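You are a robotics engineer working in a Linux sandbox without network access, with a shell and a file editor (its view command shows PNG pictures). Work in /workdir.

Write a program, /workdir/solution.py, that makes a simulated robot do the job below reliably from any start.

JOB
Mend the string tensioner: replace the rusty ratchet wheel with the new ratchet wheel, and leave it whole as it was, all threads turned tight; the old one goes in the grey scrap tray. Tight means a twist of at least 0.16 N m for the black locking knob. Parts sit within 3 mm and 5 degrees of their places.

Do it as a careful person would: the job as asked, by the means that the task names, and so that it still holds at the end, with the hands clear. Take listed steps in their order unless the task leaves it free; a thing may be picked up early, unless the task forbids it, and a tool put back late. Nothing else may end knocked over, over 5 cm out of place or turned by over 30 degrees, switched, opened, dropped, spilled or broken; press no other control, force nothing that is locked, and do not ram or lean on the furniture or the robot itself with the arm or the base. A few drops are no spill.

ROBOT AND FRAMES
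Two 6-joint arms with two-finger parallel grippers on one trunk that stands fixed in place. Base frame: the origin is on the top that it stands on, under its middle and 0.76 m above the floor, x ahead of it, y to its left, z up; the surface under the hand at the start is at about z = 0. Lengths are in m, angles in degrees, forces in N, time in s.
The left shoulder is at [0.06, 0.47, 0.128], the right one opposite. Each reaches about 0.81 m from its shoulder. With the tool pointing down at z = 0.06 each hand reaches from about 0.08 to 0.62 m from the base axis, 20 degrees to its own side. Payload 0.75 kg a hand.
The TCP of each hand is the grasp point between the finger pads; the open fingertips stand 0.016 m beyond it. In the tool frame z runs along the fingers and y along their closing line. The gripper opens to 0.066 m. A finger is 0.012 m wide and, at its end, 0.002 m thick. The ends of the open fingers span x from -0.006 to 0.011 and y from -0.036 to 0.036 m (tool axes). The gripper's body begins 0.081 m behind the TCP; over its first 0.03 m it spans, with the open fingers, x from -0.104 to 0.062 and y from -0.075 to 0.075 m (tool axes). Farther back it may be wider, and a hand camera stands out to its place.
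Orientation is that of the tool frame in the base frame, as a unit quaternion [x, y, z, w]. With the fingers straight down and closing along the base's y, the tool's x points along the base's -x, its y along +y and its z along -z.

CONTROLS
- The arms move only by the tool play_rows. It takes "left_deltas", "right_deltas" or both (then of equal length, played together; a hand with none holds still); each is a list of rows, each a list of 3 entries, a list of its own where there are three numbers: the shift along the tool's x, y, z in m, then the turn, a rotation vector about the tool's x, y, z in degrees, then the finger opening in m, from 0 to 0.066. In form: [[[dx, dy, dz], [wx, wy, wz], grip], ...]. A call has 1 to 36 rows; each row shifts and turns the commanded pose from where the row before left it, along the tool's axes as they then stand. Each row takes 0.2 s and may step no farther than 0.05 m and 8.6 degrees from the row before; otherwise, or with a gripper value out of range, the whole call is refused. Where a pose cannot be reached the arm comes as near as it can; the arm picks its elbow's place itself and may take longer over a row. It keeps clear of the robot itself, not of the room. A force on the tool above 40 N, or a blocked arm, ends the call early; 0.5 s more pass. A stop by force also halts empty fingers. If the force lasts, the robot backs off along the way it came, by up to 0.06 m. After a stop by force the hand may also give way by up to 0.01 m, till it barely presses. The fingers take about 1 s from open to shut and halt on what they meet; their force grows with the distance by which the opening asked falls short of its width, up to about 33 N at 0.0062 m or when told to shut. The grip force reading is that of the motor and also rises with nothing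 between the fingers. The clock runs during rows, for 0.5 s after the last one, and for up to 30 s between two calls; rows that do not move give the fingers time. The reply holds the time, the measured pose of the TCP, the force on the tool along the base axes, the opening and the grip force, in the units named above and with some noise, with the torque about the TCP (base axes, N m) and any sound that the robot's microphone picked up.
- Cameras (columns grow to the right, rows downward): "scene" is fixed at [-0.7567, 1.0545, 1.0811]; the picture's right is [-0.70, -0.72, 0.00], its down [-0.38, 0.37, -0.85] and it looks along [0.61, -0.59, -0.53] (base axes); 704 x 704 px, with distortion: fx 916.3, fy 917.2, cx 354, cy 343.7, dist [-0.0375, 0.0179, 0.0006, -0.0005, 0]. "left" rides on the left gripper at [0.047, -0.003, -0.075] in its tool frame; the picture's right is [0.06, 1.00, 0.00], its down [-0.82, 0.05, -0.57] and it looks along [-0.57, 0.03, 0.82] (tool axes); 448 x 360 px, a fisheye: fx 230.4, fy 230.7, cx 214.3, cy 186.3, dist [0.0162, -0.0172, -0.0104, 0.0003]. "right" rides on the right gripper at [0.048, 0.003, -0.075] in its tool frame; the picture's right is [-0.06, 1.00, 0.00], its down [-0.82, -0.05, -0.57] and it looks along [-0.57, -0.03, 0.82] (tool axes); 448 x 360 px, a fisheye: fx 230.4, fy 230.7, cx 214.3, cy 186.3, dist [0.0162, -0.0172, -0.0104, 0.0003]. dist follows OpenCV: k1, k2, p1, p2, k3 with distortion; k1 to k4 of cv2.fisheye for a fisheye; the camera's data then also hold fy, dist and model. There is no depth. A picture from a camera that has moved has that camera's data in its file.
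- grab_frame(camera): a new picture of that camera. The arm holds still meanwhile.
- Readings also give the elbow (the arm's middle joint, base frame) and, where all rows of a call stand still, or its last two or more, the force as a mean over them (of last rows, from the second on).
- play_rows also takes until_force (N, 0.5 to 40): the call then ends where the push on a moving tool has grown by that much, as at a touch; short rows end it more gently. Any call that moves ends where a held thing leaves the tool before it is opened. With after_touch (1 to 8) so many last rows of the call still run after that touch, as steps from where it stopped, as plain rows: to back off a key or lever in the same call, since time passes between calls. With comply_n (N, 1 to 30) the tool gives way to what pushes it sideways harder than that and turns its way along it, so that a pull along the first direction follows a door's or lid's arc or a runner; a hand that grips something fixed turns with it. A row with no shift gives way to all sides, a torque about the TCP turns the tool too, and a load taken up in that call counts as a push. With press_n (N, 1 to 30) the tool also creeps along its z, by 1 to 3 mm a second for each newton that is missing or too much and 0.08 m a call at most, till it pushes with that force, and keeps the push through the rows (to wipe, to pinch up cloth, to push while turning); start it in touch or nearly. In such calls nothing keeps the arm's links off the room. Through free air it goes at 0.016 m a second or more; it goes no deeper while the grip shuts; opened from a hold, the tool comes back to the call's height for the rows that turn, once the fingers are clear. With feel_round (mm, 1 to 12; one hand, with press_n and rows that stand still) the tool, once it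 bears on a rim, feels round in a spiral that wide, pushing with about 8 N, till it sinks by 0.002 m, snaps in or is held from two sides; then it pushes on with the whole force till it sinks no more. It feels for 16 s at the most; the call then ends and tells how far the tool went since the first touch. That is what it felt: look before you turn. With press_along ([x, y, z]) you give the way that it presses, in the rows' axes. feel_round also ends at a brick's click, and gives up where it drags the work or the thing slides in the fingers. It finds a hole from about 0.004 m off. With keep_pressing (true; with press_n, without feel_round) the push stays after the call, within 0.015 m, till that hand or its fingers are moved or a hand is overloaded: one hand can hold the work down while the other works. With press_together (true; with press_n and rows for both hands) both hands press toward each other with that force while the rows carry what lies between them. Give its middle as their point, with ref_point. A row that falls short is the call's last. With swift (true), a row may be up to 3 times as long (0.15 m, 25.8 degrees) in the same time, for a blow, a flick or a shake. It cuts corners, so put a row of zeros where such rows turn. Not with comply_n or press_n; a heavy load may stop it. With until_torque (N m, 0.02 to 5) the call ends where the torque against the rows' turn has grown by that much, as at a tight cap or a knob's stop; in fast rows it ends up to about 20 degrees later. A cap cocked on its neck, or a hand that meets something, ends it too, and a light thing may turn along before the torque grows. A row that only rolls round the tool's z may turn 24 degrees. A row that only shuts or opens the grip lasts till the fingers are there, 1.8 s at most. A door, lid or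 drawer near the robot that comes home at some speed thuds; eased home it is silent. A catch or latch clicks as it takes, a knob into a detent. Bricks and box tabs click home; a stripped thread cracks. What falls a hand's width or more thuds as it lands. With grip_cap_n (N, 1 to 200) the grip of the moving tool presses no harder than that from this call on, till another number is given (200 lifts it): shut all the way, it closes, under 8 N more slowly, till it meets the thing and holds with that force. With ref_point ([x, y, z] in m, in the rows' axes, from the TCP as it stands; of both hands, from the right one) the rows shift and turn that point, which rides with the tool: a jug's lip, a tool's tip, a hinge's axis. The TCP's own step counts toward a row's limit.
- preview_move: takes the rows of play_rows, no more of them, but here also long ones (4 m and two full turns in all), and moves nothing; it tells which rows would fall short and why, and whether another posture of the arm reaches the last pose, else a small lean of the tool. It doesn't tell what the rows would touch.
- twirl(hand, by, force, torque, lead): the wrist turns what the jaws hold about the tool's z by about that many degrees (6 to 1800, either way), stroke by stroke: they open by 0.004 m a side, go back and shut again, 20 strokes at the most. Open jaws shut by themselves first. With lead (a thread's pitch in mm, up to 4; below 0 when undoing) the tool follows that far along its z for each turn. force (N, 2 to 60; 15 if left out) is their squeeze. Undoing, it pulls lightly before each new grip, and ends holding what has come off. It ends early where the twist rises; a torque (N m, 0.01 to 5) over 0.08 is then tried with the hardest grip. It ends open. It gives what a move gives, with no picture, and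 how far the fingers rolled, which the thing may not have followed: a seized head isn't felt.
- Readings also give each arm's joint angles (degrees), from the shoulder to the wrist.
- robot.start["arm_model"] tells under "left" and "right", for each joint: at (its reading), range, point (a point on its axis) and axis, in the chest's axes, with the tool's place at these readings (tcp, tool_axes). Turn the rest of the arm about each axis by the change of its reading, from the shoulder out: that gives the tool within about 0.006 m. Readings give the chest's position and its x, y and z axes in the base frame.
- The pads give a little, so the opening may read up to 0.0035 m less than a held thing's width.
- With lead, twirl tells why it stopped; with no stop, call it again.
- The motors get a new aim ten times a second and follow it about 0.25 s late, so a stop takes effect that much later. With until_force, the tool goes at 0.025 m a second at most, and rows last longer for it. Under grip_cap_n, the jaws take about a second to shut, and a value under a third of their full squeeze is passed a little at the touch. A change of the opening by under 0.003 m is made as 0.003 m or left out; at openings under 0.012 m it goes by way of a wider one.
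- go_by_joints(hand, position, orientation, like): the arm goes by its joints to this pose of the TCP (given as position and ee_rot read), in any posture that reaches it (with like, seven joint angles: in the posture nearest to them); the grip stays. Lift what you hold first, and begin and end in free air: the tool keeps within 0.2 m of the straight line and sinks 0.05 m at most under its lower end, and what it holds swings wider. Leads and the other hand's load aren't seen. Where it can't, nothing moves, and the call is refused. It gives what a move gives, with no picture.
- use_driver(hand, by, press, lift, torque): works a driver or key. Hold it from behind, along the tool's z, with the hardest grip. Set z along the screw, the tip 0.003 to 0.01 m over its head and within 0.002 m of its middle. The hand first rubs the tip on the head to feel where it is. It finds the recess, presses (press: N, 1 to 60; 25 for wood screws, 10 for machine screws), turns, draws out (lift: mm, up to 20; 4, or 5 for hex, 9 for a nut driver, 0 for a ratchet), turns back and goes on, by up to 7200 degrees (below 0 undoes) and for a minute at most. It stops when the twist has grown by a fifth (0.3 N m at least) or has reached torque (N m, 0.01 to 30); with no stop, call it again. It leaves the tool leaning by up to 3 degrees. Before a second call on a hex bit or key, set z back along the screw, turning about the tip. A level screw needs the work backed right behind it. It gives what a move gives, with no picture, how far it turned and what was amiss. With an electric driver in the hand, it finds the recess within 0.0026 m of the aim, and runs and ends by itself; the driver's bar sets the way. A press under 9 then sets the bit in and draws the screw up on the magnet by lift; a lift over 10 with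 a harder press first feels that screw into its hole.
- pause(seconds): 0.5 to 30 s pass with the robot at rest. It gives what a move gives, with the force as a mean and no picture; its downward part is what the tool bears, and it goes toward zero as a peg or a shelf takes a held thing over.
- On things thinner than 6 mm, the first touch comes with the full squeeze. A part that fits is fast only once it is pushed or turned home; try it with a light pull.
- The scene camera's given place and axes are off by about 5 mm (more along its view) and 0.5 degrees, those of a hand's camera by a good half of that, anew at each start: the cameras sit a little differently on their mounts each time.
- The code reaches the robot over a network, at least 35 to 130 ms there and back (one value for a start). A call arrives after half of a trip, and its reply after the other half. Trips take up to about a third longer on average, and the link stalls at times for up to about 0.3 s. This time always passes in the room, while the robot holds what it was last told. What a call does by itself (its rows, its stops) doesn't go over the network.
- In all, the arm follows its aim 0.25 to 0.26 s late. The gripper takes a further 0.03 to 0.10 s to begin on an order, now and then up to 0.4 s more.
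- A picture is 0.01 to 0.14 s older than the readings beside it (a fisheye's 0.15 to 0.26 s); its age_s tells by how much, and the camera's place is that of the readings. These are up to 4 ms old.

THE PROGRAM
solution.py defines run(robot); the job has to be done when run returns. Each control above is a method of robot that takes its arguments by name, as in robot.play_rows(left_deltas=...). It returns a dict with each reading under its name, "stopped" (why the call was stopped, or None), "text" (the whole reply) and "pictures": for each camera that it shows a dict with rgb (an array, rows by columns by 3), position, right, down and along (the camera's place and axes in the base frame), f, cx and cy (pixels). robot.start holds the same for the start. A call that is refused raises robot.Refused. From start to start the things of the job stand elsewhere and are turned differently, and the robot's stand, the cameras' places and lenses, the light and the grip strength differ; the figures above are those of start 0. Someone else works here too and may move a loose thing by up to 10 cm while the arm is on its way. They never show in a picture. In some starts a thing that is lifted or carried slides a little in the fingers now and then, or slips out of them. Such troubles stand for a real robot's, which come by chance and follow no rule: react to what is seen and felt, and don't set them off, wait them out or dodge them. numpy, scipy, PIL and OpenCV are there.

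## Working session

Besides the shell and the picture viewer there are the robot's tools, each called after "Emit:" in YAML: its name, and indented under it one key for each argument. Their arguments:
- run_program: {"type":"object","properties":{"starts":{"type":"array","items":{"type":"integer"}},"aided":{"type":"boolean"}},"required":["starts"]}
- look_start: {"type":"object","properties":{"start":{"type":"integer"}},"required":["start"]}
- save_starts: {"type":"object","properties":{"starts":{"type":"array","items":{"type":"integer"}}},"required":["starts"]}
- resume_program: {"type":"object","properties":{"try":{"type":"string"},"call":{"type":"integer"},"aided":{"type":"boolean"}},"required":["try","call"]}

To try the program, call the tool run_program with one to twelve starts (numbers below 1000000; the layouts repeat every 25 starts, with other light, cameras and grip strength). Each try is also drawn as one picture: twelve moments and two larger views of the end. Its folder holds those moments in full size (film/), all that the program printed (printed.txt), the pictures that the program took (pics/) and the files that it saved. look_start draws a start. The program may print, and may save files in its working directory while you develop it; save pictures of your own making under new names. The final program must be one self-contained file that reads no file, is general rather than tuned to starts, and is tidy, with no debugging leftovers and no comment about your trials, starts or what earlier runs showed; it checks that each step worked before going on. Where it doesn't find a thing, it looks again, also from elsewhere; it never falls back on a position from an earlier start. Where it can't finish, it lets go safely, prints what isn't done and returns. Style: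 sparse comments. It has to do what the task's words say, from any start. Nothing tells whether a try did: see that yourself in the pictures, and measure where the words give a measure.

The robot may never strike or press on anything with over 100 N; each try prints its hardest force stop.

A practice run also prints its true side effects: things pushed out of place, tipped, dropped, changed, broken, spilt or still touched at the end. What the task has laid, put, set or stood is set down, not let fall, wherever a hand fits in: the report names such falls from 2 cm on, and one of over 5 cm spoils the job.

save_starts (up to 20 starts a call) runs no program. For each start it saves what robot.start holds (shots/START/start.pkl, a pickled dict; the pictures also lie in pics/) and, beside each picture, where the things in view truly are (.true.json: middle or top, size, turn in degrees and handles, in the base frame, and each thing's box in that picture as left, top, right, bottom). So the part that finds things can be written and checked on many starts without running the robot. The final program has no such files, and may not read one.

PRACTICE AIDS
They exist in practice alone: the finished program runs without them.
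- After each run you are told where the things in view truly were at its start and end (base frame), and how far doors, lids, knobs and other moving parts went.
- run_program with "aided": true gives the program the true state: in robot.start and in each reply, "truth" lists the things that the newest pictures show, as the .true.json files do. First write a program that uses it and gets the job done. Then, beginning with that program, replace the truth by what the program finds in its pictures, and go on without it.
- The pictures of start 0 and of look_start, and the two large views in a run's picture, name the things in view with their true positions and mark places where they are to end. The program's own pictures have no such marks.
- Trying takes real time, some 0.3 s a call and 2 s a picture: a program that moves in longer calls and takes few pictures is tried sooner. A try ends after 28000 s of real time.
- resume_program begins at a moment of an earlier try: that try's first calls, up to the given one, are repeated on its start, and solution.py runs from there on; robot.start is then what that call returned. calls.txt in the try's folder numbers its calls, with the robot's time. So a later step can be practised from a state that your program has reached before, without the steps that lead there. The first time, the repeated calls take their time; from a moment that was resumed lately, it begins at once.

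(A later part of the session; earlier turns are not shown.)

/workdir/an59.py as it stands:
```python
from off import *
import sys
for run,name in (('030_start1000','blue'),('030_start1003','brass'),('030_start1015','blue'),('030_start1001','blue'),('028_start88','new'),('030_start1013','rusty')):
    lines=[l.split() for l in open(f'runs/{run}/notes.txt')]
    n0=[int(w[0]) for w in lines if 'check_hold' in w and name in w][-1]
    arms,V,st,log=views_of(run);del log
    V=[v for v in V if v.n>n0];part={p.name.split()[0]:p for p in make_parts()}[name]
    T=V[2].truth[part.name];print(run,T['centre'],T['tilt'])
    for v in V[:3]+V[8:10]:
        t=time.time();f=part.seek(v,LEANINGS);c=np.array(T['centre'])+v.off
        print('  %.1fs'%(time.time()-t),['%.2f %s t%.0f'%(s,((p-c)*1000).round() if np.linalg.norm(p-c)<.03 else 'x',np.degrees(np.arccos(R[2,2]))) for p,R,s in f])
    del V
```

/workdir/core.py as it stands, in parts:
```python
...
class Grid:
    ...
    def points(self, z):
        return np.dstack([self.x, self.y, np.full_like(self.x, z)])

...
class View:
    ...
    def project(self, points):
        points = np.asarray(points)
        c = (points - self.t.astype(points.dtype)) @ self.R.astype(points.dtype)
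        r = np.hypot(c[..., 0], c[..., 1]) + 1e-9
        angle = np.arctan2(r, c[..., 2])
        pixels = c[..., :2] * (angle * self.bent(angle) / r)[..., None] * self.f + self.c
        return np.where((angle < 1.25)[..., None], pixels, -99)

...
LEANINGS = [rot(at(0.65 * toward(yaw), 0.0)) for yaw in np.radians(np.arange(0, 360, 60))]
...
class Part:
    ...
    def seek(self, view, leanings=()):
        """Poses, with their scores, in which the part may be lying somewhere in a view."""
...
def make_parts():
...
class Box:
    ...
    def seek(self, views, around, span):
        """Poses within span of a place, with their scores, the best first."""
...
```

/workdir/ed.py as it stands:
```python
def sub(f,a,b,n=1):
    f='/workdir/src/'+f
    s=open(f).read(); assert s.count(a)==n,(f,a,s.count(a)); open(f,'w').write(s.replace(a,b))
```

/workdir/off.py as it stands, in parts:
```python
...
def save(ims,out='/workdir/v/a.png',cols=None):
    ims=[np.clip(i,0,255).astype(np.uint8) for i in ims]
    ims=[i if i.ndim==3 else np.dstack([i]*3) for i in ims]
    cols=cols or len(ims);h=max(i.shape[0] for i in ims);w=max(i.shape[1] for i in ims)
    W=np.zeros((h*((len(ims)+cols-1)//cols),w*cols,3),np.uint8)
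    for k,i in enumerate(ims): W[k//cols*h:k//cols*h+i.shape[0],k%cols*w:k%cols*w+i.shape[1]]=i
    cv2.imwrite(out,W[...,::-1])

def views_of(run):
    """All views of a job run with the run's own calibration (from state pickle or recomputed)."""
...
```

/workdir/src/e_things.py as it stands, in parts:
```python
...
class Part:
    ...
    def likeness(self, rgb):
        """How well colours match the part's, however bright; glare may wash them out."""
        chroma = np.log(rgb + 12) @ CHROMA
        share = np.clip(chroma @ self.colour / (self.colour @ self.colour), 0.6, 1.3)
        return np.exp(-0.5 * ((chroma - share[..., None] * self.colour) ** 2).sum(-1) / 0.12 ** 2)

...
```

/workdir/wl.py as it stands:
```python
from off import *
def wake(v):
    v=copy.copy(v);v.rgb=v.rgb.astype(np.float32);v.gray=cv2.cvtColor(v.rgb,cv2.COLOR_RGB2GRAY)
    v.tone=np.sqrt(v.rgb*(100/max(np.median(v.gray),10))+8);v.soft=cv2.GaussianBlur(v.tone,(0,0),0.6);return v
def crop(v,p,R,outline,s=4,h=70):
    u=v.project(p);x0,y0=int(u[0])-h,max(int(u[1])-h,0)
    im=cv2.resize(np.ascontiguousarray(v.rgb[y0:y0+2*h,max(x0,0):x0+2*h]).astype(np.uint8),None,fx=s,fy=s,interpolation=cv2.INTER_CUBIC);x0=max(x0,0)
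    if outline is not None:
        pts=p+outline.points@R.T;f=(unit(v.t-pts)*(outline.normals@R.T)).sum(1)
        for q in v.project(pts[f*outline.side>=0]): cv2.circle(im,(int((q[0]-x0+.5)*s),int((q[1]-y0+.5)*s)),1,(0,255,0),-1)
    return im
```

Emit:
run_program:
  starts: [1000,1001,1002,1003,1013,1015,1004,1007]
  aided: true

```text
start 1000: the program ran to its end; ended at 1152 s after 638 calls; force stops 0; side effects: none; picture: runs/034_start1000/film.png
truly, at the start (base frame, m): tensioner base middle [0.29, -0.054, 0.061], turned -76.0 degrees; new ratchet wheel middle [0.217, 0.25, 0.016], turned 8.0 degrees; brass drum half middle [0.29, -0.054, 0.052], turned -76.0 degrees; blue drum half middle [0.29, -0.054, 0.066], turned -76.0 degrees; white nylon collar middle [0.29, -0.054, 0.081], turned -76.0 degrees; red hand wheel middle [0.29, -0.054, 0.098], turned -76.0 degrees; black locking knob middle [0.29, -0.054, 0.12], turned -76.0 degrees; rusty ratchet wheel middle [0.29, -0.054, 0.038], turned -76.0 degrees; winder scrap top [0.295, -0.33, 0.004], turned -114.0 degrees; grey scrap tray middle [0.295, -0.33, 0.016], turned -114.0 degrees; string hook middle [0.403, 0.603, 0.006], turned 96.0 degrees; stringing awl middle [0.396, 0.667, 0.006], turned 70.0 degrees; tensioner leaflet middle [0.536, -0.09, 0.133], turned -85.0 degrees; spare part board middle [0.244, 0.222, 0.01], turned -98.0 degrees
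truly, at the end (base frame, m): tensioner base middle [0.29, -0.054, 0.061], turned -76.0 degrees; new ratchet wheel middle [0.29, -0.055, 0.038], turned -46.0 degrees; brass drum half middle [0.29, -0.055, 0.052], turned -54.0 degrees; blue drum half middle [0.29, -0.054, 0.066], turned -50.0 degrees; white nylon collar middle [0.289, -0.054, 0.081], turned -79.0 degrees; red hand wheel middle [0.29, -0.054, 0.098], turned -122.0 degrees; black locking knob middle [0.29, -0.054, 0.12], turned -77.0 degrees; rusty ratchet wheel middle [0.294, -0.328, 0.012], turned 115.0 degrees; winder scrap top [0.295, -0.33, 0.004], turned -114.0 degrees; grey scrap tray middle [0.295, -0.33, 0.016], turned -114.0 degrees; spare part board middle [0.244, 0.222, 0.01], turned -98.0 degrees; tensioner leaflet middle [0.536, -0.09, 0.133], turned -85.0 degrees
Trying again: the blue drum half is not where it should be.
Trying again: the blue drum half is not where it should be.
Trying again: the brass drum half is not where it should be.
Trying again: the rusty ratchet wheel is not where it should be.
Trying again: the rusty ratchet wheel is not where it should be.
Trying again: the new ratchet wheel is not where it should be.
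Trying again: the brass drum half is not where it should be.
Trying again: the brass drum half is held askew.
Trying again: the blue drum half is not where it should be.
Trying again: the blue drum half is held askew.
Trying again: the red hand wheel is not where it should be.
done

start 1001: the program ran to its end; ended at 1200 s after 655 calls; force stops 0; side effects: winder lower was dropped, not set down; winder upper was dropped, not set down; picture: runs/034_start1001/film.png
truly, at the start (base frame, m): tensioner base middle [0.191, -0.048, 0.061], turned -97.0 degrees; new ratchet wheel middle [0.123, 0.212, 0.015], turned 118.0 degrees; brass drum half middle [0.191, -0.048, 0.052], turned -97.0 degrees; blue drum half middle [0.191, -0.048, 0.066], turned -97.0 degrees; white nylon collar middle [0.191, -0.048, 0.081], turned -97.0 degrees; red hand wheel middle [0.191, -0.048, 0.098], turned -97.0 degrees; black locking knob middle [0.191, -0.048, 0.12], turned -97.0 degrees; rusty ratchet wheel middle [0.191, -0.048, 0.038], turned -97.0 degrees; winder scrap top [0.219, -0.352, 0.004], turned -58.0 degrees; grey scrap tray middle [0.219, -0.352, 0.016], turned -58.0 degrees; string hook middle [0.303, 0.603, 0.006], turned 96.0 degrees; stringing awl middle [0.296, 0.667, 0.006], turned 70.0 degrees; purple racket string middle [0.54, 0.457, 0.001]; tensioner leaflet middle [0.434, -0.052, 0.133], turned -94.0 degrees; spare part board middle [0.17, 0.207, 0.01], turned -67.0 degrees; torn-off packet strip middle [0.515, 0.664, 0.0], its own corners [[0.564, 0.639, 0.0], [0.569, 0.658, 0.0], [0.465, 0.688, 0.0], [0.46, 0.67, 0.0]], 100% lying open
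truly, at the end (base frame, m): tensioner base middle [0.191, -0.048, 0.061], turned -97.0 degrees; new ratchet wheel middle [0.191, -0.048, 0.038], turned 177.0 degrees; brass drum half middle [0.192, -0.048, 0.052], turned 40.0 degrees; blue drum half middle [0.192, -0.048, 0.066], turned -173.0 degrees; white nylon collar middle [0.191, -0.048, 0.081], turned -83.0 degrees; red hand wheel middle [0.192, -0.048, 0.098], turned -96.0 degrees; black locking knob middle [0.191, -0.048, 0.12], turned -131.0 degrees; rusty ratchet wheel middle [0.22, -0.351, 0.012], turned -148.0 degrees; winder scrap top [0.219, -0.352, 0.004], turned -58.0 degrees; grey scrap tray middle [0.219, -0.352, 0.016], turned -58.0 degrees; spare part board middle [0.169, 0.207, 0.01], turned -67.0 degrees; string hook middle [0.303, 0.603, 0.006], turned 96.0 degrees; stringing awl middle [0.296, 0.667, 0.006], turned 70.0 degrees; purple racket string middle [0.54, 0.457, 0.001]; tensioner leaflet middle [0.434, -0.052, 0.133], turned -94.0 degrees
Trying again: the blue drum half is not where it should be.
Trying again: the brass drum half is not where it should be.
Trying again: the brass drum half is not where it should be.
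Trying again: the rusty ratchet wheel is not where it should be.
Trying again: the rusty ratchet wheel is not where it should be.
Trying again: the new ratchet wheel is not where it should be.
Trying again: the left arm cannot reach [ 0.18 -0.06  0.16].
Trying again: the blue drum half is not where it should be.
Trying again: the blue drum half is not where it should be.
done

start 1002: the program ran to its end; ended at 1078 s after 586 calls; force stops 0; side effects: none; picture: runs/034_start1002/film.png
truly, at the start (base frame, m): tensioner base middle [0.2, -0.021, 0.061], turned -57.0 degrees; new ratchet wheel middle [0.198, 0.234, 0.015], turned 53.0 degrees; brass drum half middle [0.2, -0.021, 0.052], turned -57.0 degrees; blue drum half middle [0.2, -0.021, 0.066], turned -57.0 degrees; white nylon collar middle [0.2, -0.021, 0.081], turned -57.0 degrees; red hand wheel middle [0.2, -0.021, 0.098], turned -57.0 degrees; black locking knob middle [0.2, -0.021, 0.12], turned -57.0 degrees; rusty ratchet wheel middle [0.2, -0.021, 0.038], turned -57.0 degrees; winder scrap top [0.235, -0.272, 0.004], turned -56.0 degrees; grey scrap tray middle [0.235, -0.272, 0.016], turned -56.0 degrees; purple racket string middle [0.54, 0.457, 0.001]; string hook middle [0.303, 0.603, 0.006], turned 96.0 degrees; tensioner leaflet middle [0.441, -0.108, 0.133], turned -90.0 degrees; stringing awl middle [0.296, 0.667, 0.006], turned 70.0 degrees; torn-off packet strip middle [0.514, 0.664, 0.0], its own corners [[0.563, 0.64, 0.0], [0.569, 0.658, 0.0], [0.465, 0.688, 0.0], [0.46, 0.67, 0.0]], 100% lying open; green-grip racket middle [0.599, 0.345, 0.011], turned 86.0 degrees
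truly, at the end (base frame, m): tensioner base middle [0.2, -0.021, 0.061], turned -57.0 degrees; new ratchet wheel middle [0.2, -0.022, 0.038], turned 12.0 degrees; brass drum half middle [0.2, -0.021, 0.052], turned -14.0 degrees; blue drum half middle [0.2, -0.022, 0.066], turned -83.0 degrees; white nylon collar middle [0.2, -0.021, 0.081], turned -57.0 degrees; red hand wheel middle [0.2, -0.021, 0.098], turned -57.0 degrees; black locking knob middle [0.2, -0.021, 0.12], turned -44.0 degrees; rusty ratchet wheel middle [0.236, -0.27, 0.012], turned -148.0 degrees; winder scrap top [0.235, -0.272, 0.004], turned -56.0 degrees; grey scrap tray middle [0.235, -0.272, 0.016], turned -56.0 degrees; spare part board middle [0.14, 0.226, 0.01], turned -113.0 degrees; string hook middle [0.303, 0.603, 0.006], turned 96.0 degrees; tensioner leaflet middle [0.441, -0.108, 0.133], turned -90.0 degrees; purple racket string middle [0.54, 0.457, 0.001]
Trying again: the rusty ratchet wheel is not where it should be.
Trying again: the new ratchet wheel is not where it should be.
Trying again: the brass drum half is not where it should be.
Trying again: the blue drum half is not where it should be.
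Trying again: the blue drum half is held askew.
done

start 1003: the program ran to its end; ended at 922 s after 511 calls; force stops 0; side effects: none; picture: runs/034_start1003/film.png
truly, at the start (base frame, m): tensioner base middle [0.178, 0.022, 0.061], turned -106.0 degrees; new ratchet wheel middle [0.16, 0.214, 0.016], turned -70.0 degrees; brass drum half middle [0.178, 0.022, 0.052], turned -106.0 degrees; blue drum half middle [0.178, 0.022, 0.066], turned -106.0 degrees; white nylon collar middle [0.178, 0.022, 0.081], turned -106.0 degrees; red hand wheel middle [0.178, 0.022, 0.098], turned -106.0 degrees; black locking knob middle [0.178, 0.022, 0.12], turned -106.0 degrees; rusty ratchet wheel middle [0.178, 0.022, 0.038], turned -106.0 degrees; winder scrap top [0.264, -0.348, 0.004], turned -110.0 degrees; tensioner leaflet middle [0.491, -0.186, 0.133], turned -99.0 degrees; spare part board middle [0.191, 0.208, 0.01], turned -94.0 degrees; grey scrap tray middle [0.264, -0.348, 0.016], turned -110.0 degrees
truly, at the end (base frame, m): tensioner base middle [0.178, 0.022, 0.061], turned -106.0 degrees; new ratchet wheel middle [0.178, 0.022, 0.038], turned -57.0 degrees; brass drum half middle [0.178, 0.022, 0.052], turned 119.0 degrees; blue drum half middle [0.179, 0.022, 0.066], turned -119.0 degrees; white nylon collar middle [0.178, 0.022, 0.081], turned -107.0 degrees; red hand wheel middle [0.178, 0.022, 0.098], turned -121.0 degrees; black locking knob middle [0.178, 0.022, 0.12], turned -157.0 degrees; rusty ratchet wheel middle [0.265, -0.345, 0.012], turned 160.0 degrees; winder scrap top [0.264, -0.348, 0.004], turned -110.0 degrees; grey scrap tray middle [0.264, -0.348, 0.016], turned -110.0 degrees; spare part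 board middle [0.191, 0.209, 0.01], turned -94.0 degrees; string hook middle [0.353, 0.603, 0.006], turned 96.0 degrees; tensioner leaflet middle [0.491, -0.186, 0.133], turned -99.0 degrees; stringing awl middle [0.346, 0.667, 0.006], turned 70.0 degrees; purple racket string middle [0.59, 0.457, 0.001]
Trying again: the new ratchet wheel is not where it should be.
Trying again: the brass drum half is not where it should be.
Trying again: the blue drum half is not where it should be.
done

start 1013: the program ran to its end; ended at 1580 s after 816 calls; force stops 0; side effects: none; picture: runs/034_start1013/film.png
truly, at the start (base frame, m): tensioner base middle [0.195, -0.065, 0.061], turned -109.0 degrees; new ratchet wheel middle [0.275, 0.186, 0.015], turned 0.0 degrees; brass drum half middle [0.195, -0.065, 0.052], turned -109.0 degrees; blue drum half middle [0.195, -0.065, 0.066], turned -109.0 degrees; white nylon collar middle [0.195, -0.065, 0.081], turned -109.0 degrees; red hand wheel middle [0.195, -0.065, 0.098], turned -109.0 degrees; black locking knob middle [0.195, -0.065, 0.12], turned -109.0 degrees; rusty ratchet wheel middle [0.195, -0.065, 0.038], turned -109.0 degrees; winder scrap top [0.367, -0.31, 0.004], turned -68.0 degrees; stringing awl middle [0.446, 0.617, 0.006], turned 70.0 degrees; grey scrap tray middle [0.367, -0.31, 0.016], turned -68.0 degrees; string hook middle [0.453, 0.553, 0.006], turned 96.0 degrees; spare part board middle [0.308, 0.154, 0.01], turned -81.0 degrees
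truly, at the end (base frame, m): tensioner base middle [0.195, -0.065, 0.061], turned -109.0 degrees; new ratchet wheel middle [0.195, -0.065, 0.038], turned -63.0 degrees; brass drum half middle [0.195, -0.065, 0.052], turned -130.0 degrees; blue drum half middle [0.196, -0.064, 0.066], turned 123.0 degrees; white nylon collar middle [0.196, -0.065, 0.081], turned -108.0 degrees; red hand wheel middle [0.196, -0.065, 0.098], turned -108.0 degrees; black locking knob middle [0.195, -0.065, 0.12], turned -121.0 degrees; rusty ratchet wheel middle [0.365, -0.309, 0.012], turned 64.0 degrees; winder scrap top [0.367, -0.31, 0.004], turned -68.0 degrees; grey scrap tray middle [0.367, -0.31, 0.016], turned -68.0 degrees; spare part board middle [0.308, 0.154, 0.01], turned -81.0 degrees; stringing awl middle [0.446, 0.617, 0.006], turned 70.0 degrees; string hook middle [0.453, 0.553, 0.006], turned 96.0 degrees; tensioner leaflet middle [0.56, -0.119, 0.133], turned -88.0 degrees
Trying again: the blue drum half is not where it should be.
Trying again: the blue drum half is not where it should be.
Trying again: the rusty ratchet wheel is not where it should be.
Trying again: the new ratchet wheel is not where it should be.
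Trying again: the new ratchet wheel is not where it should be.
Trying again: the brass drum half is not where it should be.
Trying again: the brass drum half is not where it should be.
Trying again: the brass drum half is held askew.
Trying again: the black locking knob is not where it should be.
Trying again: the black locking knob is held askew.
done

start 1015: the program ran to its end; ended at 1197 s after 693 calls; force stops 0; side effects: none; picture: runs/034_start1015/film.png
truly, at the start (base frame, m): tensioner base middle [0.183, 0.042, 0.061], turned -101.0 degrees; new ratchet wheel middle [0.143, 0.269, 0.013], turned 62.0 degrees; brass drum half middle [0.183, 0.042, 0.052], turned -101.0 degrees; blue drum half middle [0.183, 0.042, 0.066], turned -101.0 degrees; white nylon collar middle [0.183, 0.042, 0.081], turned -101.0 degrees; red hand wheel middle [0.183, 0.042, 0.098], turned -101.0 degrees; black locking knob middle [0.183, 0.042, 0.12], turned -101.0 degrees; rusty ratchet wheel middle [0.183, 0.042, 0.038], turned -101.0 degrees; winder scrap top [0.157, -0.296, 0.004], turned -109.0 degrees; tensioner leaflet middle [0.389, -0.145, 0.133], turned -88.0 degrees; grey scrap tray middle [0.157, -0.296, 0.016], turned -109.0 degrees; string hook middle [0.253, 0.603, 0.006], turned 96.0 degrees; stringing awl middle [0.246, 0.667, 0.006], turned 70.0 degrees; purple racket string middle [0.49, 0.457, 0.001]; torn-off packet strip middle [0.464, 0.664, 0.0], its own corners [[0.513, 0.64, 0.0], [0.519, 0.658, 0.0], [0.415, 0.688, 0.0], [0.41, 0.67, 0.0]], 100% lying open; clipper lever middle [0.358, 0.772, 0.013], turned to -0.0 degrees (shut 0.0, open 16.0)
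truly, at the end (base frame, m): tensioner base middle [0.183, 0.042, 0.061], turned -101.0 degrees; new ratchet wheel middle [0.183, 0.042, 0.038], turned 68.0 degrees; brass drum half middle [0.183, 0.042, 0.052], turned -160.0 degrees; blue drum half middle [0.183, 0.042, 0.066], turned 33.0 degrees; white nylon collar middle [0.183, 0.042, 0.081], turned -101.0 degrees; red hand wheel middle [0.183, 0.042, 0.098], turned -101.0 degrees; black locking knob middle [0.183, 0.042, 0.12], turned 130.0 degrees; rusty ratchet wheel middle [0.157, -0.293, 0.012], turned 156.0 degrees; winder scrap top [0.157, -0.296, 0.004], turned -109.0 degrees; grey scrap tray middle [0.157, -0.296, 0.016], turned -109.0 degrees; spare part board middle [0.105, 0.223, 0.01], turned -107.0 degrees; tensioner leaflet middle [0.389, -0.145, 0.133], turned -88.0 degrees; string hook middle [0.253, 0.603, 0.006], turned 96.0 degrees; stringing awl middle [0.246, 0.667, 0.006], turned 70.0 degrees; purple racket string middle [0.49, 0.457, 0.001]; green-grip racket middle [0.549, 0.345, 0.011], turned 86.0 degrees
truly, parts that move: clipper lever turns from 0 (shut) to 16 (open) degrees: -0 at the start, -0 to -0 on the way, -0 at the end
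Trying again: the blue drum half is not where it should be.
Trying again: the fingers did not come round the blue drum half.
Trying again: the fingers did not come round the blue drum half.
Trying again: the brass drum half is not where it should be.
Trying again: the new ratchet wheel is held askew.
Trying again: the brass drum half is not where it should be.
Trying again: the blue drum half is not where it should be.
Trying again: the right arm cannot reach [0.2  0.05 0.14].
done

start 1004: the program ran to its end; ended at 893 s after 478 calls; force stops 0; side effects: none; picture: runs/034_start1004/film.png
truly, at the start (base frame, m): tensioner base middle [0.229, 0.041, 0.061], turned -119.0 degrees; new ratchet wheel middle [0.297, 0.283, 0.015], turned 126.0 degrees; brass drum half middle [0.229, 0.041, 0.052], turned -119.0 degrees; blue drum half middle [0.229, 0.041, 0.066], turned -119.0 degrees; white nylon collar middle [0.229, 0.041, 0.081], turned -119.0 degrees; red hand wheel middle [0.229, 0.041, 0.098], turned -119.0 degrees; black locking knob middle [0.229, 0.041, 0.12], turned -119.0 degrees; rusty ratchet wheel middle [0.229, 0.041, 0.038], turned -119.0 degrees; winder scrap top [0.343, -0.312, 0.004], turned -93.0 degrees; spare part board middle [0.255, 0.25, 0.01], turned -99.0 degrees; tensioner leaflet middle [0.543, -0.074, 0.133], turned -93.0 degrees; grey scrap tray middle [0.343, -0.312, 0.016], turned -93.0 degrees
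truly, at the end (base frame, m): tensioner base middle [0.229, 0.041, 0.061], turned -119.0 degrees; new ratchet wheel middle [0.229, 0.041, 0.038], turned 72.0 degrees; brass drum half middle [0.229, 0.042, 0.052], turned -67.0 degrees; blue drum half middle [0.229, 0.041, 0.066], turned -119.0 degrees; white nylon collar middle [0.229, 0.041, 0.081], turned -121.0 degrees; red hand wheel middle [0.229, 0.041, 0.098], turned -118.0 degrees; black locking knob middle [0.229, 0.041, 0.12], turned 176.0 degrees; rusty ratchet wheel middle [0.344, -0.308, 0.012], turned 177.0 degrees; winder scrap top [0.343, -0.312, 0.004], turned -93.0 degrees; spare part board middle [0.255, 0.25, 0.01], turned -99.0 degrees; grey scrap tray middle [0.343, -0.312, 0.016], turned -93.0 degrees
Trying again: the brass drum half is not where it should be.
Trying again: the new ratchet wheel is not where it should be.
Trying again: the brass drum half is not where it should be.
Trying again: the brass drum half is held askew.
done

start 1007: the program ran to its end; ended at 1087 s after 613 calls; force stops 0; side effects: none; picture: runs/034_start1007/film.png
truly, at the start (base frame, m): tensioner base middle [0.202, -0.097, 0.061], turned -101.0 degrees; new ratchet wheel middle [0.241, 0.255, 0.016], turned -43.0 degrees; brass drum half middle [0.202, -0.097, 0.052], turned -101.0 degrees; blue drum half middle [0.202, -0.097, 0.066], turned -101.0 degrees; white nylon collar middle [0.202, -0.097, 0.081], turned -101.0 degrees; red hand wheel middle [0.202, -0.097, 0.098], turned -101.0 degrees; black locking knob middle [0.202, -0.097, 0.12], turned -101.0 degrees; rusty ratchet wheel middle [0.202, -0.097, 0.038], turned -101.0 degrees; winder scrap top [0.299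, -0.337, 0.004], turned -63.0 degrees; string hook middle [0.403, 0.603, 0.006], turned 96.0 degrees; grey scrap tray middle [0.299, -0.337, 0.016], turned -63.0 degrees; stringing awl middle [0.396, 0.667, 0.006], turned 70.0 degrees; purple racket string middle [0.64, 0.457, 0.001]; tensioner leaflet middle [0.512, -0.095, 0.133], turned -92.0 degrees; spare part board middle [0.212, 0.246, 0.01], turned -124.0 degrees; torn-off packet strip middle [0.614, 0.664, 0.0], its own corners [[0.663, 0.64, 0.0], [0.669, 0.658, 0.0], [0.565, 0.688, 0.0], [0.56, 0.67, 0.0]], 100% lying open
truly, at the end (base frame, m): tensioner base middle [0.202, -0.097, 0.061], turned -101.0 degrees; new ratchet wheel middle [0.202, -0.097, 0.038], turned -136.0 degrees; brass drum half middle [0.202, -0.096, 0.052], turned -87.0 degrees; blue drum half middle [0.23, -0.133, 0.038], turned -89.0 degrees; white nylon collar middle [0.155, -0.281, 0.008], turned -73.0 degrees; red hand wheel middle [0.059, -0.207, 0.009], turned -68.0 degrees; black locking knob middle [0.117, -0.239, 0.013], turned -131.0 degrees; rusty ratchet wheel middle [0.297, -0.338, 0.012], turned -153.0 degrees; winder scrap top [0.299, -0.337, 0.004], turned -63.0 degrees; spare part board middle [0.212, 0.246, 0.01], turned -124.0 degrees; grey scrap tray middle [0.299, -0.337, 0.016], turned -63.0 degrees; string hook middle [0.403, 0.603, 0.006], turned 96.0 degrees; stringing awl middle [0.396, 0.667, 0.006], turned 70.0 degrees; purple racket string middle [0.64, 0.457, 0.001]; tensioner leaflet middle [0.512, -0.095, 0.133], turned -92.0 degrees
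Trying again: the rusty ratchet wheel is not where it should be.
Trying again: the new ratchet wheel is not where it should be.
Trying again: the brass drum half is not where it should be.
Trying again: the fingers did not come round the brass drum half.
Trying again: the fingers did not come round the brass drum half.
Trying again: the brass drum half is held askew.
Trying again: the blue drum half is not where it should be.
<run_path>.Trouble: the blue drum half was not found ['run', 'test', 'run', 'persist', 'recover', 'limited', 'search']
```

```bash
cd /workdir && for s in 1001 1015; do echo "### $s"; grep -B7 -A5 'cannot reach' runs/034_start$s/notes.txt | cut -c1-170; done; echo '### 1000'; grep -B8 -A4 '!!.*red hand' runs/034_start1000/notes.txt | cut -c1-170;  echo '### 1013'; grep -B8 -A6 '!!.*knob' runs/034_start1013/notes.txt | cut -c1-170; echo '### 1007'; tail -22 runs/034_start1007/notes.txt | cut -c1-150; grep -c UPENDED runs/034*/notes.txt
```

```text
### 1001
382   725 send in row 2 (e force on the tool changed  [182.7 -46.0 84.2] F [ 1. -3.  2.]
385   729 send in row 3 (e force on the tool changed  [182.9 -46.0 70.8] F [ 0. -4.  2.]
388   733 send in row 3 (e force on the tool changed  [182.8 -46.0 61.0] F [ 0. -3.  2.]
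391   737 send in row 2 (e force on the tool changed  [182.9 -45.9 51.7] F [1. 0. 4.]
392   738 lower True off [-0.2 -0.2 2.1] F [0. 0. 4.]
395   742 refit new ratch [183.6 -42.5 47.0] tilt [0.0 0.0] moved 2.0 q 0.45 T[191.0 -48.0 38.0] t0
395   742 persist ===== 7 new ratchet wheel T[191.0 -48.0 38.0] t0
395   742 !! move the left arm cannot reach [ 0.18 -0.06  0.16] q 0.45
397   745 recover ok
402   756 refit brass dru [340.1 -393.0 14.2] tilt [0.0 0.0] moved 0.9 q 0.68 T[341.0 -401.0 7.0] t0
404   760 lower True off [1.4 -0.1 -0.2] F [ 2. -0.  7.]
405   760 refit brass dru [339.5 -393.1 15.3] tilt [0.0 0.0] moved 1.2 q 0.65 T[341.0 -401.0 7.0] t0
405   760 reach_round right [2.0 0.7 -1.2] pitch 0
### 1015
534   922 aim off [0.1 0.5 -2.0]
536   925 in_hand blue drum [193.9 39.5 121.8] held [5.5 0.6 3.9] tilt [8.7 -0.3] w 45.6 F [ 5. 22.  5.] q 0.84 T[184.0 43.0 114.0] t3
538   928 send in row 6 (he force on the tool changed [195.6 48.4 128.4] F [-0.  2.  2.]
541   931 send in row 3 (he force on the tool changed [194.3 48.1 129.6] F [0. 2. 2.]
543   935 lower True off [-0.4 0.6 2.6] F [0. 4. 8.]
546   938 refit blue drum [193.1 39.9 73.0] tilt [0.0 0.0] moved 1.3 q 0.79 T[183.0 42.0 66.0] t0
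546   938 persist ===== 9 blue drum half T[183.0 42.0 66.0] t0
546   938 !! move the right arm cannot reach [0.2  0.05 0.14] q 0.79
548   942 recover ok
553   952 refit white nyl [308.9 203.3 17.2] tilt [0.0 0.0] moved 1.3 q 0.78 T[297.0 208.0 8.0] t0
555   956 lower True off [-0.7 0.1 0.6] F [ 1. -1.  4.]
556   956 refit white nyl [309.6 204.2 16.9] tilt [0.0 0.0] moved 1.1 q 0.82 T[297.0 208.0 8.0] t0
556   956 reach_round left [-0.9 1.6 1.5] pitch 1
### 1000
514   935 refit white nyl [216.1 -219.3 15.6] tilt [0.0 0.0] moved 0.9 q 0.85 T[222.0 -222.0 8.0] t0
514   935 reach_round right [1.4 0.8 0.2] pitch -0
520   944 in_hand white nyl [281.5 -51.5 157.4] held [0.9 0.5 -1.2] tilt [-1.2 0.1] w 24.8 F [-1. -2.  1.] q 0.85 T[289.0 -55.0 150.0] t0
521   946 aim off [-0.2 0.1 0.8]
523   949 in_hand white nyl [282.1 -51.0 121.6] held [0.9 0.5 -1.2] tilt [-1.3 0.2] w 24.8 F [1. 1. 3.] q 0.92 T[290.0 -54.0 114.0] t0
524   952 lower True off [-0.1 -0.4 2.3] F [1. 2. 4.]
527   955 refit white nyl [282.1 -51.8 89.4] tilt [0.0 0.0] moved 0.6 q 0.93 T[289.0 -54.0 81.0] t0
527   955 persist ===== 10 white nylon collar T[289.0 -54.0 81.0] t0
530   960 !! refit the red hand wheel is not where it should be q 0.10
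547   992 confirm red hand  [137.4 -178.2 17.7] True q 0.74 T[143.0 -179.0 9.0] t0
547   992 search red hand wheel [137.1 -177.6 18.9] T[143.0 -179.0 9.0] t0
547   992 recover ok
550   994 refit red hand  [137.0 -177.8 18.6] tilt [0.0 0.0] moved 0.4 q 0.73 T[143.0 -179.0 9.0] t0
### 1013
649  1268 in_hand red hand  [194.3 -65.4 156.1] held [1.4 0.5 0.2] tilt [-0.3 -0.0] w 50.8 F [-0. -3.  1.] q 0.73 T[197.0 -66.0 146.0] t1
650  1271 aim off [-0.4 0.4 -0.3]
652  1274 send in row 11 the force on the tool change [195.2 -59.3 127.6] F [ 0. -0.  7.]
654  1276 in_hand red hand  [193.8 -63.1 125.6] held [1.4 0.5 0.0] tilt [-0.9 0.0] w 50.8 F [-0. -0.  8.] q 0.79 T[197.0 -64.0 116.0] t0
656  1278 send in row 3 (he force on the tool changed [194.7 -61.3 127.1] F [ 1. -1.  3.]
658  1282 lower True off [-0.8 -0.2 2.6] F [-1. -1. 12.]
661  1286 refit red hand  [193.1 -63.6 107.1] tilt [0.0 0.0] moved 0.7 q 0.72 T[196.0 -65.0 98.0] t0
661  1286 persist ===== 11 red hand wheel T[196.0 -65.0 98.0] t0
664  1290 !! refit the black locking knob is not where it should be q 0.02
710  1391 confirm black loc [66.6 -142.5 30.3] True q 0.64 T[67.0 -135.0 16.0] t42
710  1391 search black locking knob [64.7 -142.6 25.5] T[67.0 -135.0 16.0] t42
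710  1391 recover ok
716  1398 refit black loc [64.3 -142.9 25.0] tilt [-2.0 -36.7] moved 0.8 q 0.74 T[67.0 -135.0 16.0] t42
718  1402 lower True off [-0.5 0.6 0.4] F [-0. -7.  2.]
719  1402 refit black loc [64.3 -142.7 25.0] tilt [-3.4 -38.9] moved 0.2 q 0.78 T[67.0 -135.0 16.0] t42
719  1402 reach_round right [2.6 0.2 -0.1] pitch 18
722  1408 !! bring the black locking knob is held askew q 0.78
726  1413 in_hand black loc [62.2 -193.5 65.8] held [4.0 0.7 -0.8] tilt [16.6 0.0] w 32.6 F [ 0. -1.  2.] q 0.67 T[65.0 -194.0 52.0] t1
729  1418 send in row 9 (he force on the tool changed [63.0 -186.6 26.2] F [-0.  0.  7.]
730  1420 lower True off [0.8 1.0 1.7] F [0. 0. 8.]
733  1424 refit black loc [63.7 -190.0 26.4] tilt [0.0 0.0] moved 1.4 q 0.68 T[66.0 -190.0 13.0] t0
733  1424 recover ok
736  1426 refit black loc [63.6 -189.9 24.7] tilt [0.0 0.0] moved 1.7 q 0.60 T[66.0 -190.0 13.0] t0
### 1007
445   748 refit brass dru [216.3 58.8 12.2] tilt [0.0 0.0] moved 3.5 q 0.65 T[222.0 50.0 7.0] t0
445   748 recover ok
448   751 refit brass dru [216.5 58.5 11.9] tilt [0.0 0.0] moved 0.4 q 0.56 T[222.0 50.0 7.0] t0
450   755 lower True off [-0.4 0.7 1.8] F [-0. -3.  3.]
451   755 refit brass dru [216.6 58.3 12.6] tilt [0.0 0.0] moved 0.8 q 0.58 T[222.0 50.0 7.0] t0
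451   755 reach_round right [-0.9 -0.1 1.1] pitch 0
457   763 in_hand brass dru [201.3 -88.9 148.2] held [-0.7 -0.3 1.2] tilt [0.0 -0.3] w 45.8 F [ 2.  5. -1.] q 0.57 T[203.0 -97.0 142.0] t1
458   766 aim off [-0.3 -0.2 1.0]
460   769 in_hand brass dru [200.5 -88.9 119.1] held [-0.7 -0.3 1.0] tilt [-0.5 -0.4] w 45.8 F [1. 3. 3.] q 0.63 T[202.0 -97.0 113.0] t0
461   773 lower True off [-0.3 1.3 2.2] F [1. 2. 2.]
464   776 refit brass dru [200.4 -88.7 58.3] tilt [0.0 0.0] moved 0.8 q 0.57 T[202.0 -97.0 52.0] t0
464   776 persist ===== 8 brass drum half T[202.0 -97.0 52.0] t0
467   780 refit blue drum [294.6 -205.4 14.1] tilt [0.0 0.0] moved 0.2 q 0.85 T[293.0 -216.0 7.0] t0
469   784 lower True off [0.7 1.5 1.8] F [1. 1. 4.]
470   784 refit blue drum [294.6 -206.0 13.9] tilt [0.0 0.0] moved 0.6 q 0.83 T[293.0 -216.0 7.0] t0
470   784 reach_round right [-0.2 1.4 1.7] pitch 2
476   794 send INJECTED   [200.6 -86.8 159.7] F [1. 1. 2.]
476   794 !! check_hold the blue drum half is not where it should be q 0.83
484   806 confirm blue drum [200.6 -88.5 73.0] False q 0.00 T[230.0 -133.0 38.0] t31
509   861 confirm blue drum [235.3 -126.6 36.5] False q 0.12 T[230.0 -133.0 38.0] t31
564   980 confirm blue drum [238.4 -110.9 25.8] False q 0.02 T[230.0 -133.0 38.0] t31
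612  1086 !! search the blue drum half was not found q 0.16
runs/034_start1000/notes.txt:0
runs/034_start1001/notes.txt:6
runs/034_start1002/notes.txt:1
runs/034_start1003/notes.txt:1
runs/034_start1004/notes.txt:0
runs/034_start1007/notes.txt:0
runs/034_start1013/notes.txt:2
runs/034_start1015/notes.txt:3
```

View /workdir/runs/034_start1007/film.png

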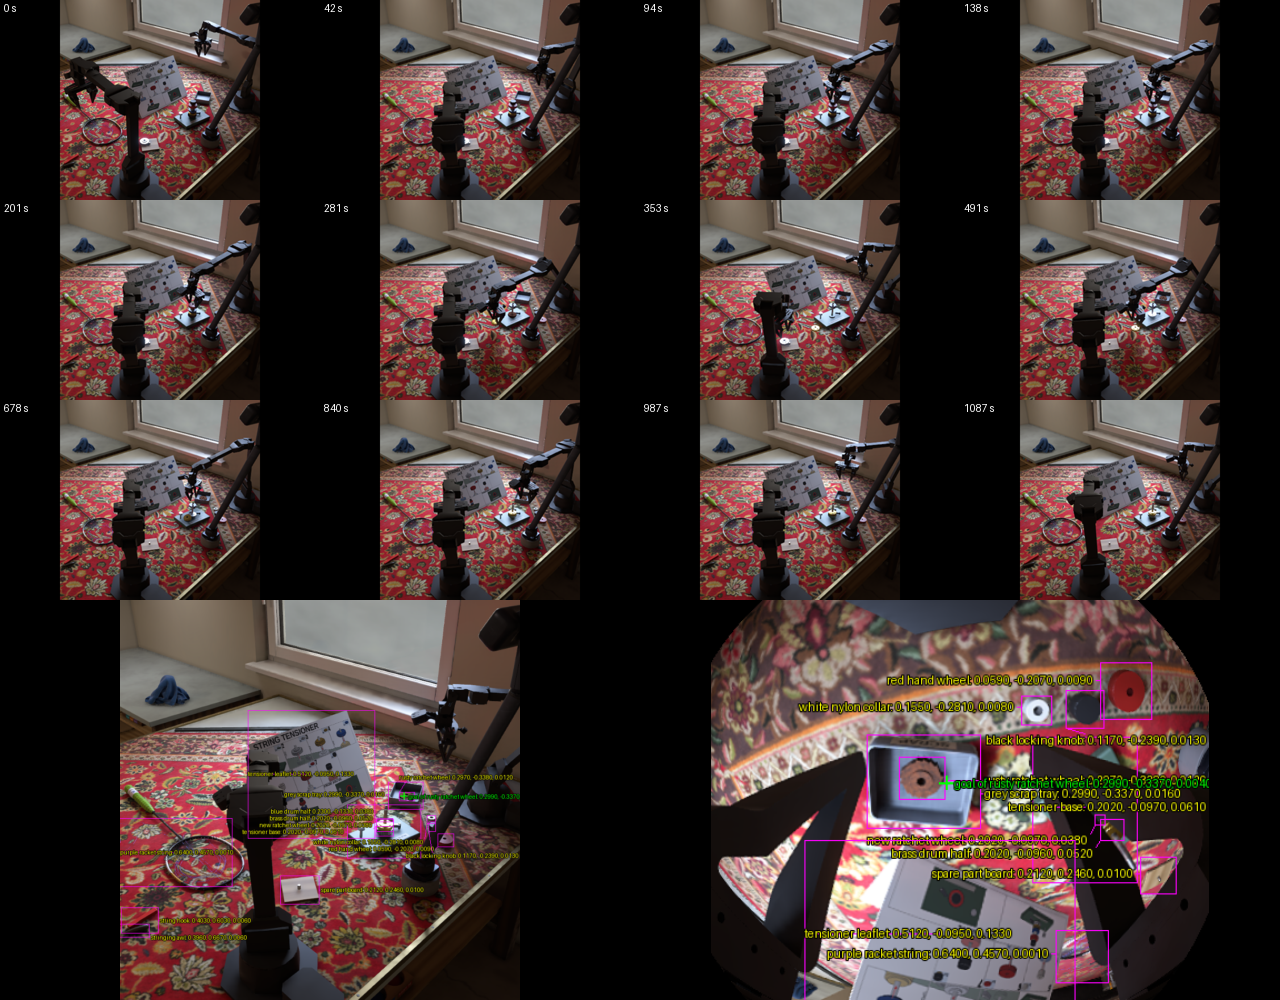

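```bash
cd /workdir && cat > an62.py <<'E'
from wl import *
import sys
run,name,ns=sys.argv[1],sys.argv[2],[int(x) for x in sys.argv[3].split('-')]
arms,V,st,log=views_of(run);del log
V=[v for v in V if ns[0]<=v.n<=ns[1]];part={p.name.split()[0]:p for p in make_parts()}[name]
T=V[-1].truth[part.name];print(run,T['centre'],T['tilt']);ims=[]
for v in V[:12]:
    c=np.array(T['centre'])+v.off
    im=v.rgb.copy()
    f=part.seek(v,LEANINGS)
    print(v.n,['%.2f %s t%.0f'%(s,((p-c)*1000).round() if np.linalg.norm(p-c)<.03 else 'x',np.degrees(np.arccos(R[2,2]))) for p,R,s in f[:3]])
    for p,R,s in f[:1]:
        for q in v.project(p+part.outlines[0].points@R.T): cv2.circle(im,(int(q[0]),int(q[1])),0,(0,255,0),-1)
    ims.append(im)
save(ims,cols=4)
E
python3 an62.py 034_start1007 blue 477-520
```

```text
034_start1007 [0.23, -0.133, 0.038] 31
481 ['0.43 [ 7. -4.  2.] t28', '0.34 [ 14.  -7. -10.] t36', '0.09 [  5.  24. -11.] t34']
484 []
487 ['0.24 [-1. -7. -6.] t11', '0.18 [ -9.  -8. -10.] t50', '0.12 [-1. 22. 13.] t21']
490 ['0.36 [ 6. -4.  2.] t26']
493 []
497 ['0.25 [  7. -17.  -5.] t19', '0.22 [ 2.  2. -2.] t13', '0.20 [ -8. -16. -11.] t41']
500 ['0.67 [ 7. -2. -2.] t30', '0.28 [11. -1. 12.] t48', '0.27 [  9.  -4. -10.] t16']
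503 []
506 ['0.10 [ 4. -2.  5.] t31']
509 []
512 []
515 ['0.19 [ 2.  1. -1.] t15']
```

View /workdir/v/a.png

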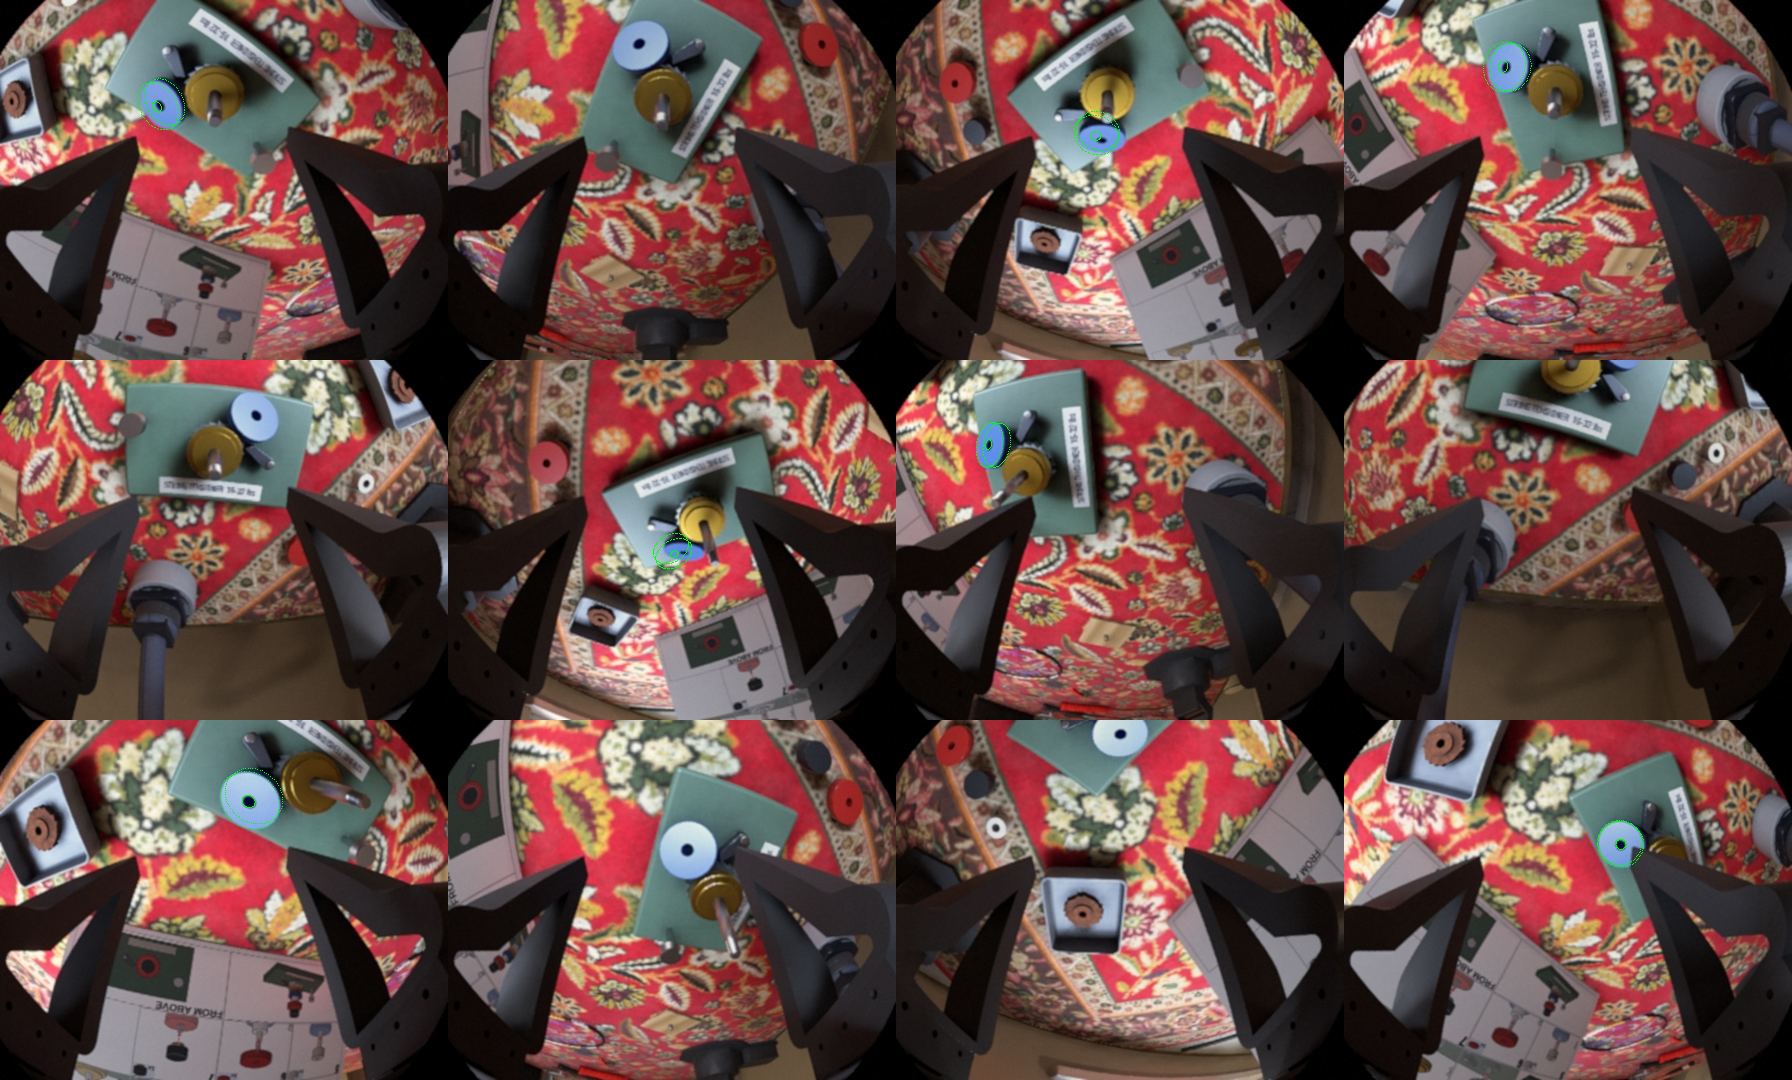

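```bash
cd /workdir && cat > e1.py <<'E'
from ed import sub
sub('e_things.py','''        share = np.clip(chroma @ self.colour / (self.colour @ self.colour), 0.6, 1.3)
''','''        least = np.interp(rgb.min(-1), [90, 180], [0.6, 0.15])
        share = np.clip(chroma @ self.colour / (self.colour @ self.colour), least, 1.3)
''')
E
python3 e1.py; ./mk.sh tj tf; python3 an62.py 034_start1007 blue 477-520;  python3 an59.py | cut -c1-130
```

```text
034_start1007 [0.23, -0.133, 0.038] 31
481 ['0.43 [ 7. -4.  2.] t28', '0.23 x t46', '0.20 x t44']
484 ['0.59 [ 4. -3.  6.] t33', '0.30 [-2. -5.  9.] t30', '0.30 [ 6.  1. 13.] t25']
487 ['0.23 [ 10. -17. -12.] t37', '0.22 x t44', '0.17 x t29']
490 ['0.44 [ 6. -4.  2.] t26', '0.31 [ 2. -8. 11.] t37', '0.28 [2. 5. 8.] t45']
493 ['0.42 [ 4. -5.  0.] t26', '0.21 x t39', '0.17 [ -1.  17. -10.] t45']
497 ['0.25 x t46', '0.22 [ -8. -16. -11.] t41', '0.18 x t46']
500 ['0.67 [ 7. -2. -2.] t30', '0.32 [-2. -6. 13.] t30', '0.30 [-11.  -5.  22.] t27']
503 ['0.11 x t37', '0.08 x t25']
506 ['0.60 [ 3. -2.  4.] t31', '0.27 x t36', '0.21 x t46']
509 ['0.84 [ 4. -2.  4.] t32', '0.62 [-0. -2.  5.] t28', '0.33 [  3. -12.  16.] t48']
512 ['0.74 [ 4. -1. -3.] t31', '0.20 x t8', '0.20 x t53']
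515 ['0.52 [ 2.  1. -1.] t15', '0.21 x t39', '0.17 x t40']
030_start1000 [0.218, -0.082, 0.02] 143
  0.6s ['0.58 [-4. -1.  5.] t41', '0.34 [10.  3.  6.] t33', '0.25 x t37', '0.25 x t45', '0.21 x t15']
  0.7s ['0.67 [-3. -0.  4.] t42', '0.24 x t41', '0.23 [10. 16.  8.] t45', '0.18 x t5', '0.18 [ 4. 29.  6.] t47']
  0.5s ['0.66 [-4. -1.  5.] t40', '0.20 x t9', '0.19 x t6', '0.18 x t13', '0.13 x t43']
  0.5s ['0.63 [-2. -0.  2.] t42', '0.21 x t43', '0.20 x t36', '0.19 x t45', '0.16 x t35']
  0.6s ['0.68 [-3. -1.  6.] t40', '0.37 [10. -0.  8.] t42', '0.21 x t37', '0.17 x t41', '0.17 x t8']
030_start1003 [0.26, 0.113, 0.02] 36
  0.6s ['0.64 [-0.  5.  6.] t39', '0.35 x t27', '0.31 x t44', '0.26 x t48', '0.20 x t37']
  0.6s ['0.61 [0. 4. 6.] t34', '0.39 x t26', '0.30 x t39', '0.18 x t31']
  0.5s ['0.64 [0. 5. 5.] t38', '0.43 x t19', '0.39 x t19', '0.21 x t40']
  0.6s ['0.38 x t18', '0.28 x t41', '0.22 x t25', '0.21 x t2']
  0.6s ['0.42 x t15', '0.27 x t47', '0.25 x t38', '0.22 x t42']
030_start1015 [0.185, 0.082, 0.045] 127
  0.6s ['0.17 x t27', '0.17 x t39', '0.16 x t41', '0.14 x t36', '0.14 x t32']
  0.5s ['0.23 x t40', '0.22 x t42', '0.20 x t27', '0.17 x t37', '0.15 x t39']
  0.6s ['0.16 x t35', '0.15 x t33', '0.14 x t29', '0.13 x t37', '0.13 x t45']
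  0.4s ['0.20 x t41', '0.17 x t41', '0.16 x t11', '0.16 x t34']
  0.5s ['0.25 x t43', '0.23 x t36', '0.23 x t43', '0.20 x t45', '0.15 x t30']
030_start1001 [0.154, -0.243, 0.007] 180
  0.5s ['0.23 x t45', '0.21 x t41', '0.21 x t32', '0.14 x t39', '0.10 x t3']
  0.3s ['0.16 x t27']
  0.5s ['0.62 [ 4. -1.  8.] t3', '0.20 x t42', '0.19 x t43', '0.19 x t7', '0.19 x t16']
  0.6s ['0.65 x t19', '0.28 x t46', '0.23 x t47', '0.23 x t38', '0.20 x t44']
  0.5s ['0.20 x t39', '0.19 x t37', '0.19 x t40', '0.19 x t36', '0.16 x t35']
028_start88 [0.155, 0.067, 0.018] 27
  1.1s ['0.40 x t14', '0.33 x t26', '0.25 x t4', '0.23 x t27', '0.22 x t37']
  2.0s ['0.57 [ 0.  2. 16.] t25', '0.43 x t3', '0.27 x t40', '0.24 x t45', '0.23 x t17']
  1.0s ['0.40 x t3', '0.20 x t32', '0.19 x t38', '0.19 x t33', '0.18 x t44']
030_start1013 [0.264, -0.154, 0.013] 12
  2.0s ['0.50 [1. 1. 4.] t11', '0.36 x t5']
  1.7s ['0.48 [-1.  0. 11.] t10', '0.34 x t40', '0.22 x t9']
  2.6s ['0.53 [-0.  1.  8.] t10', '0.39 x t28', '0.34 x t46', '0.34 x t33', '0.32 x t49']
  1.5s ['0.64 x t1', '0.33 x t6', '0.31 x t8', '0.31 x t5']
  1.1s ['0.55 x t1', '0.19 x t34', '0.18 x t51', '0.17 x t42', '0.16 x t37']
```

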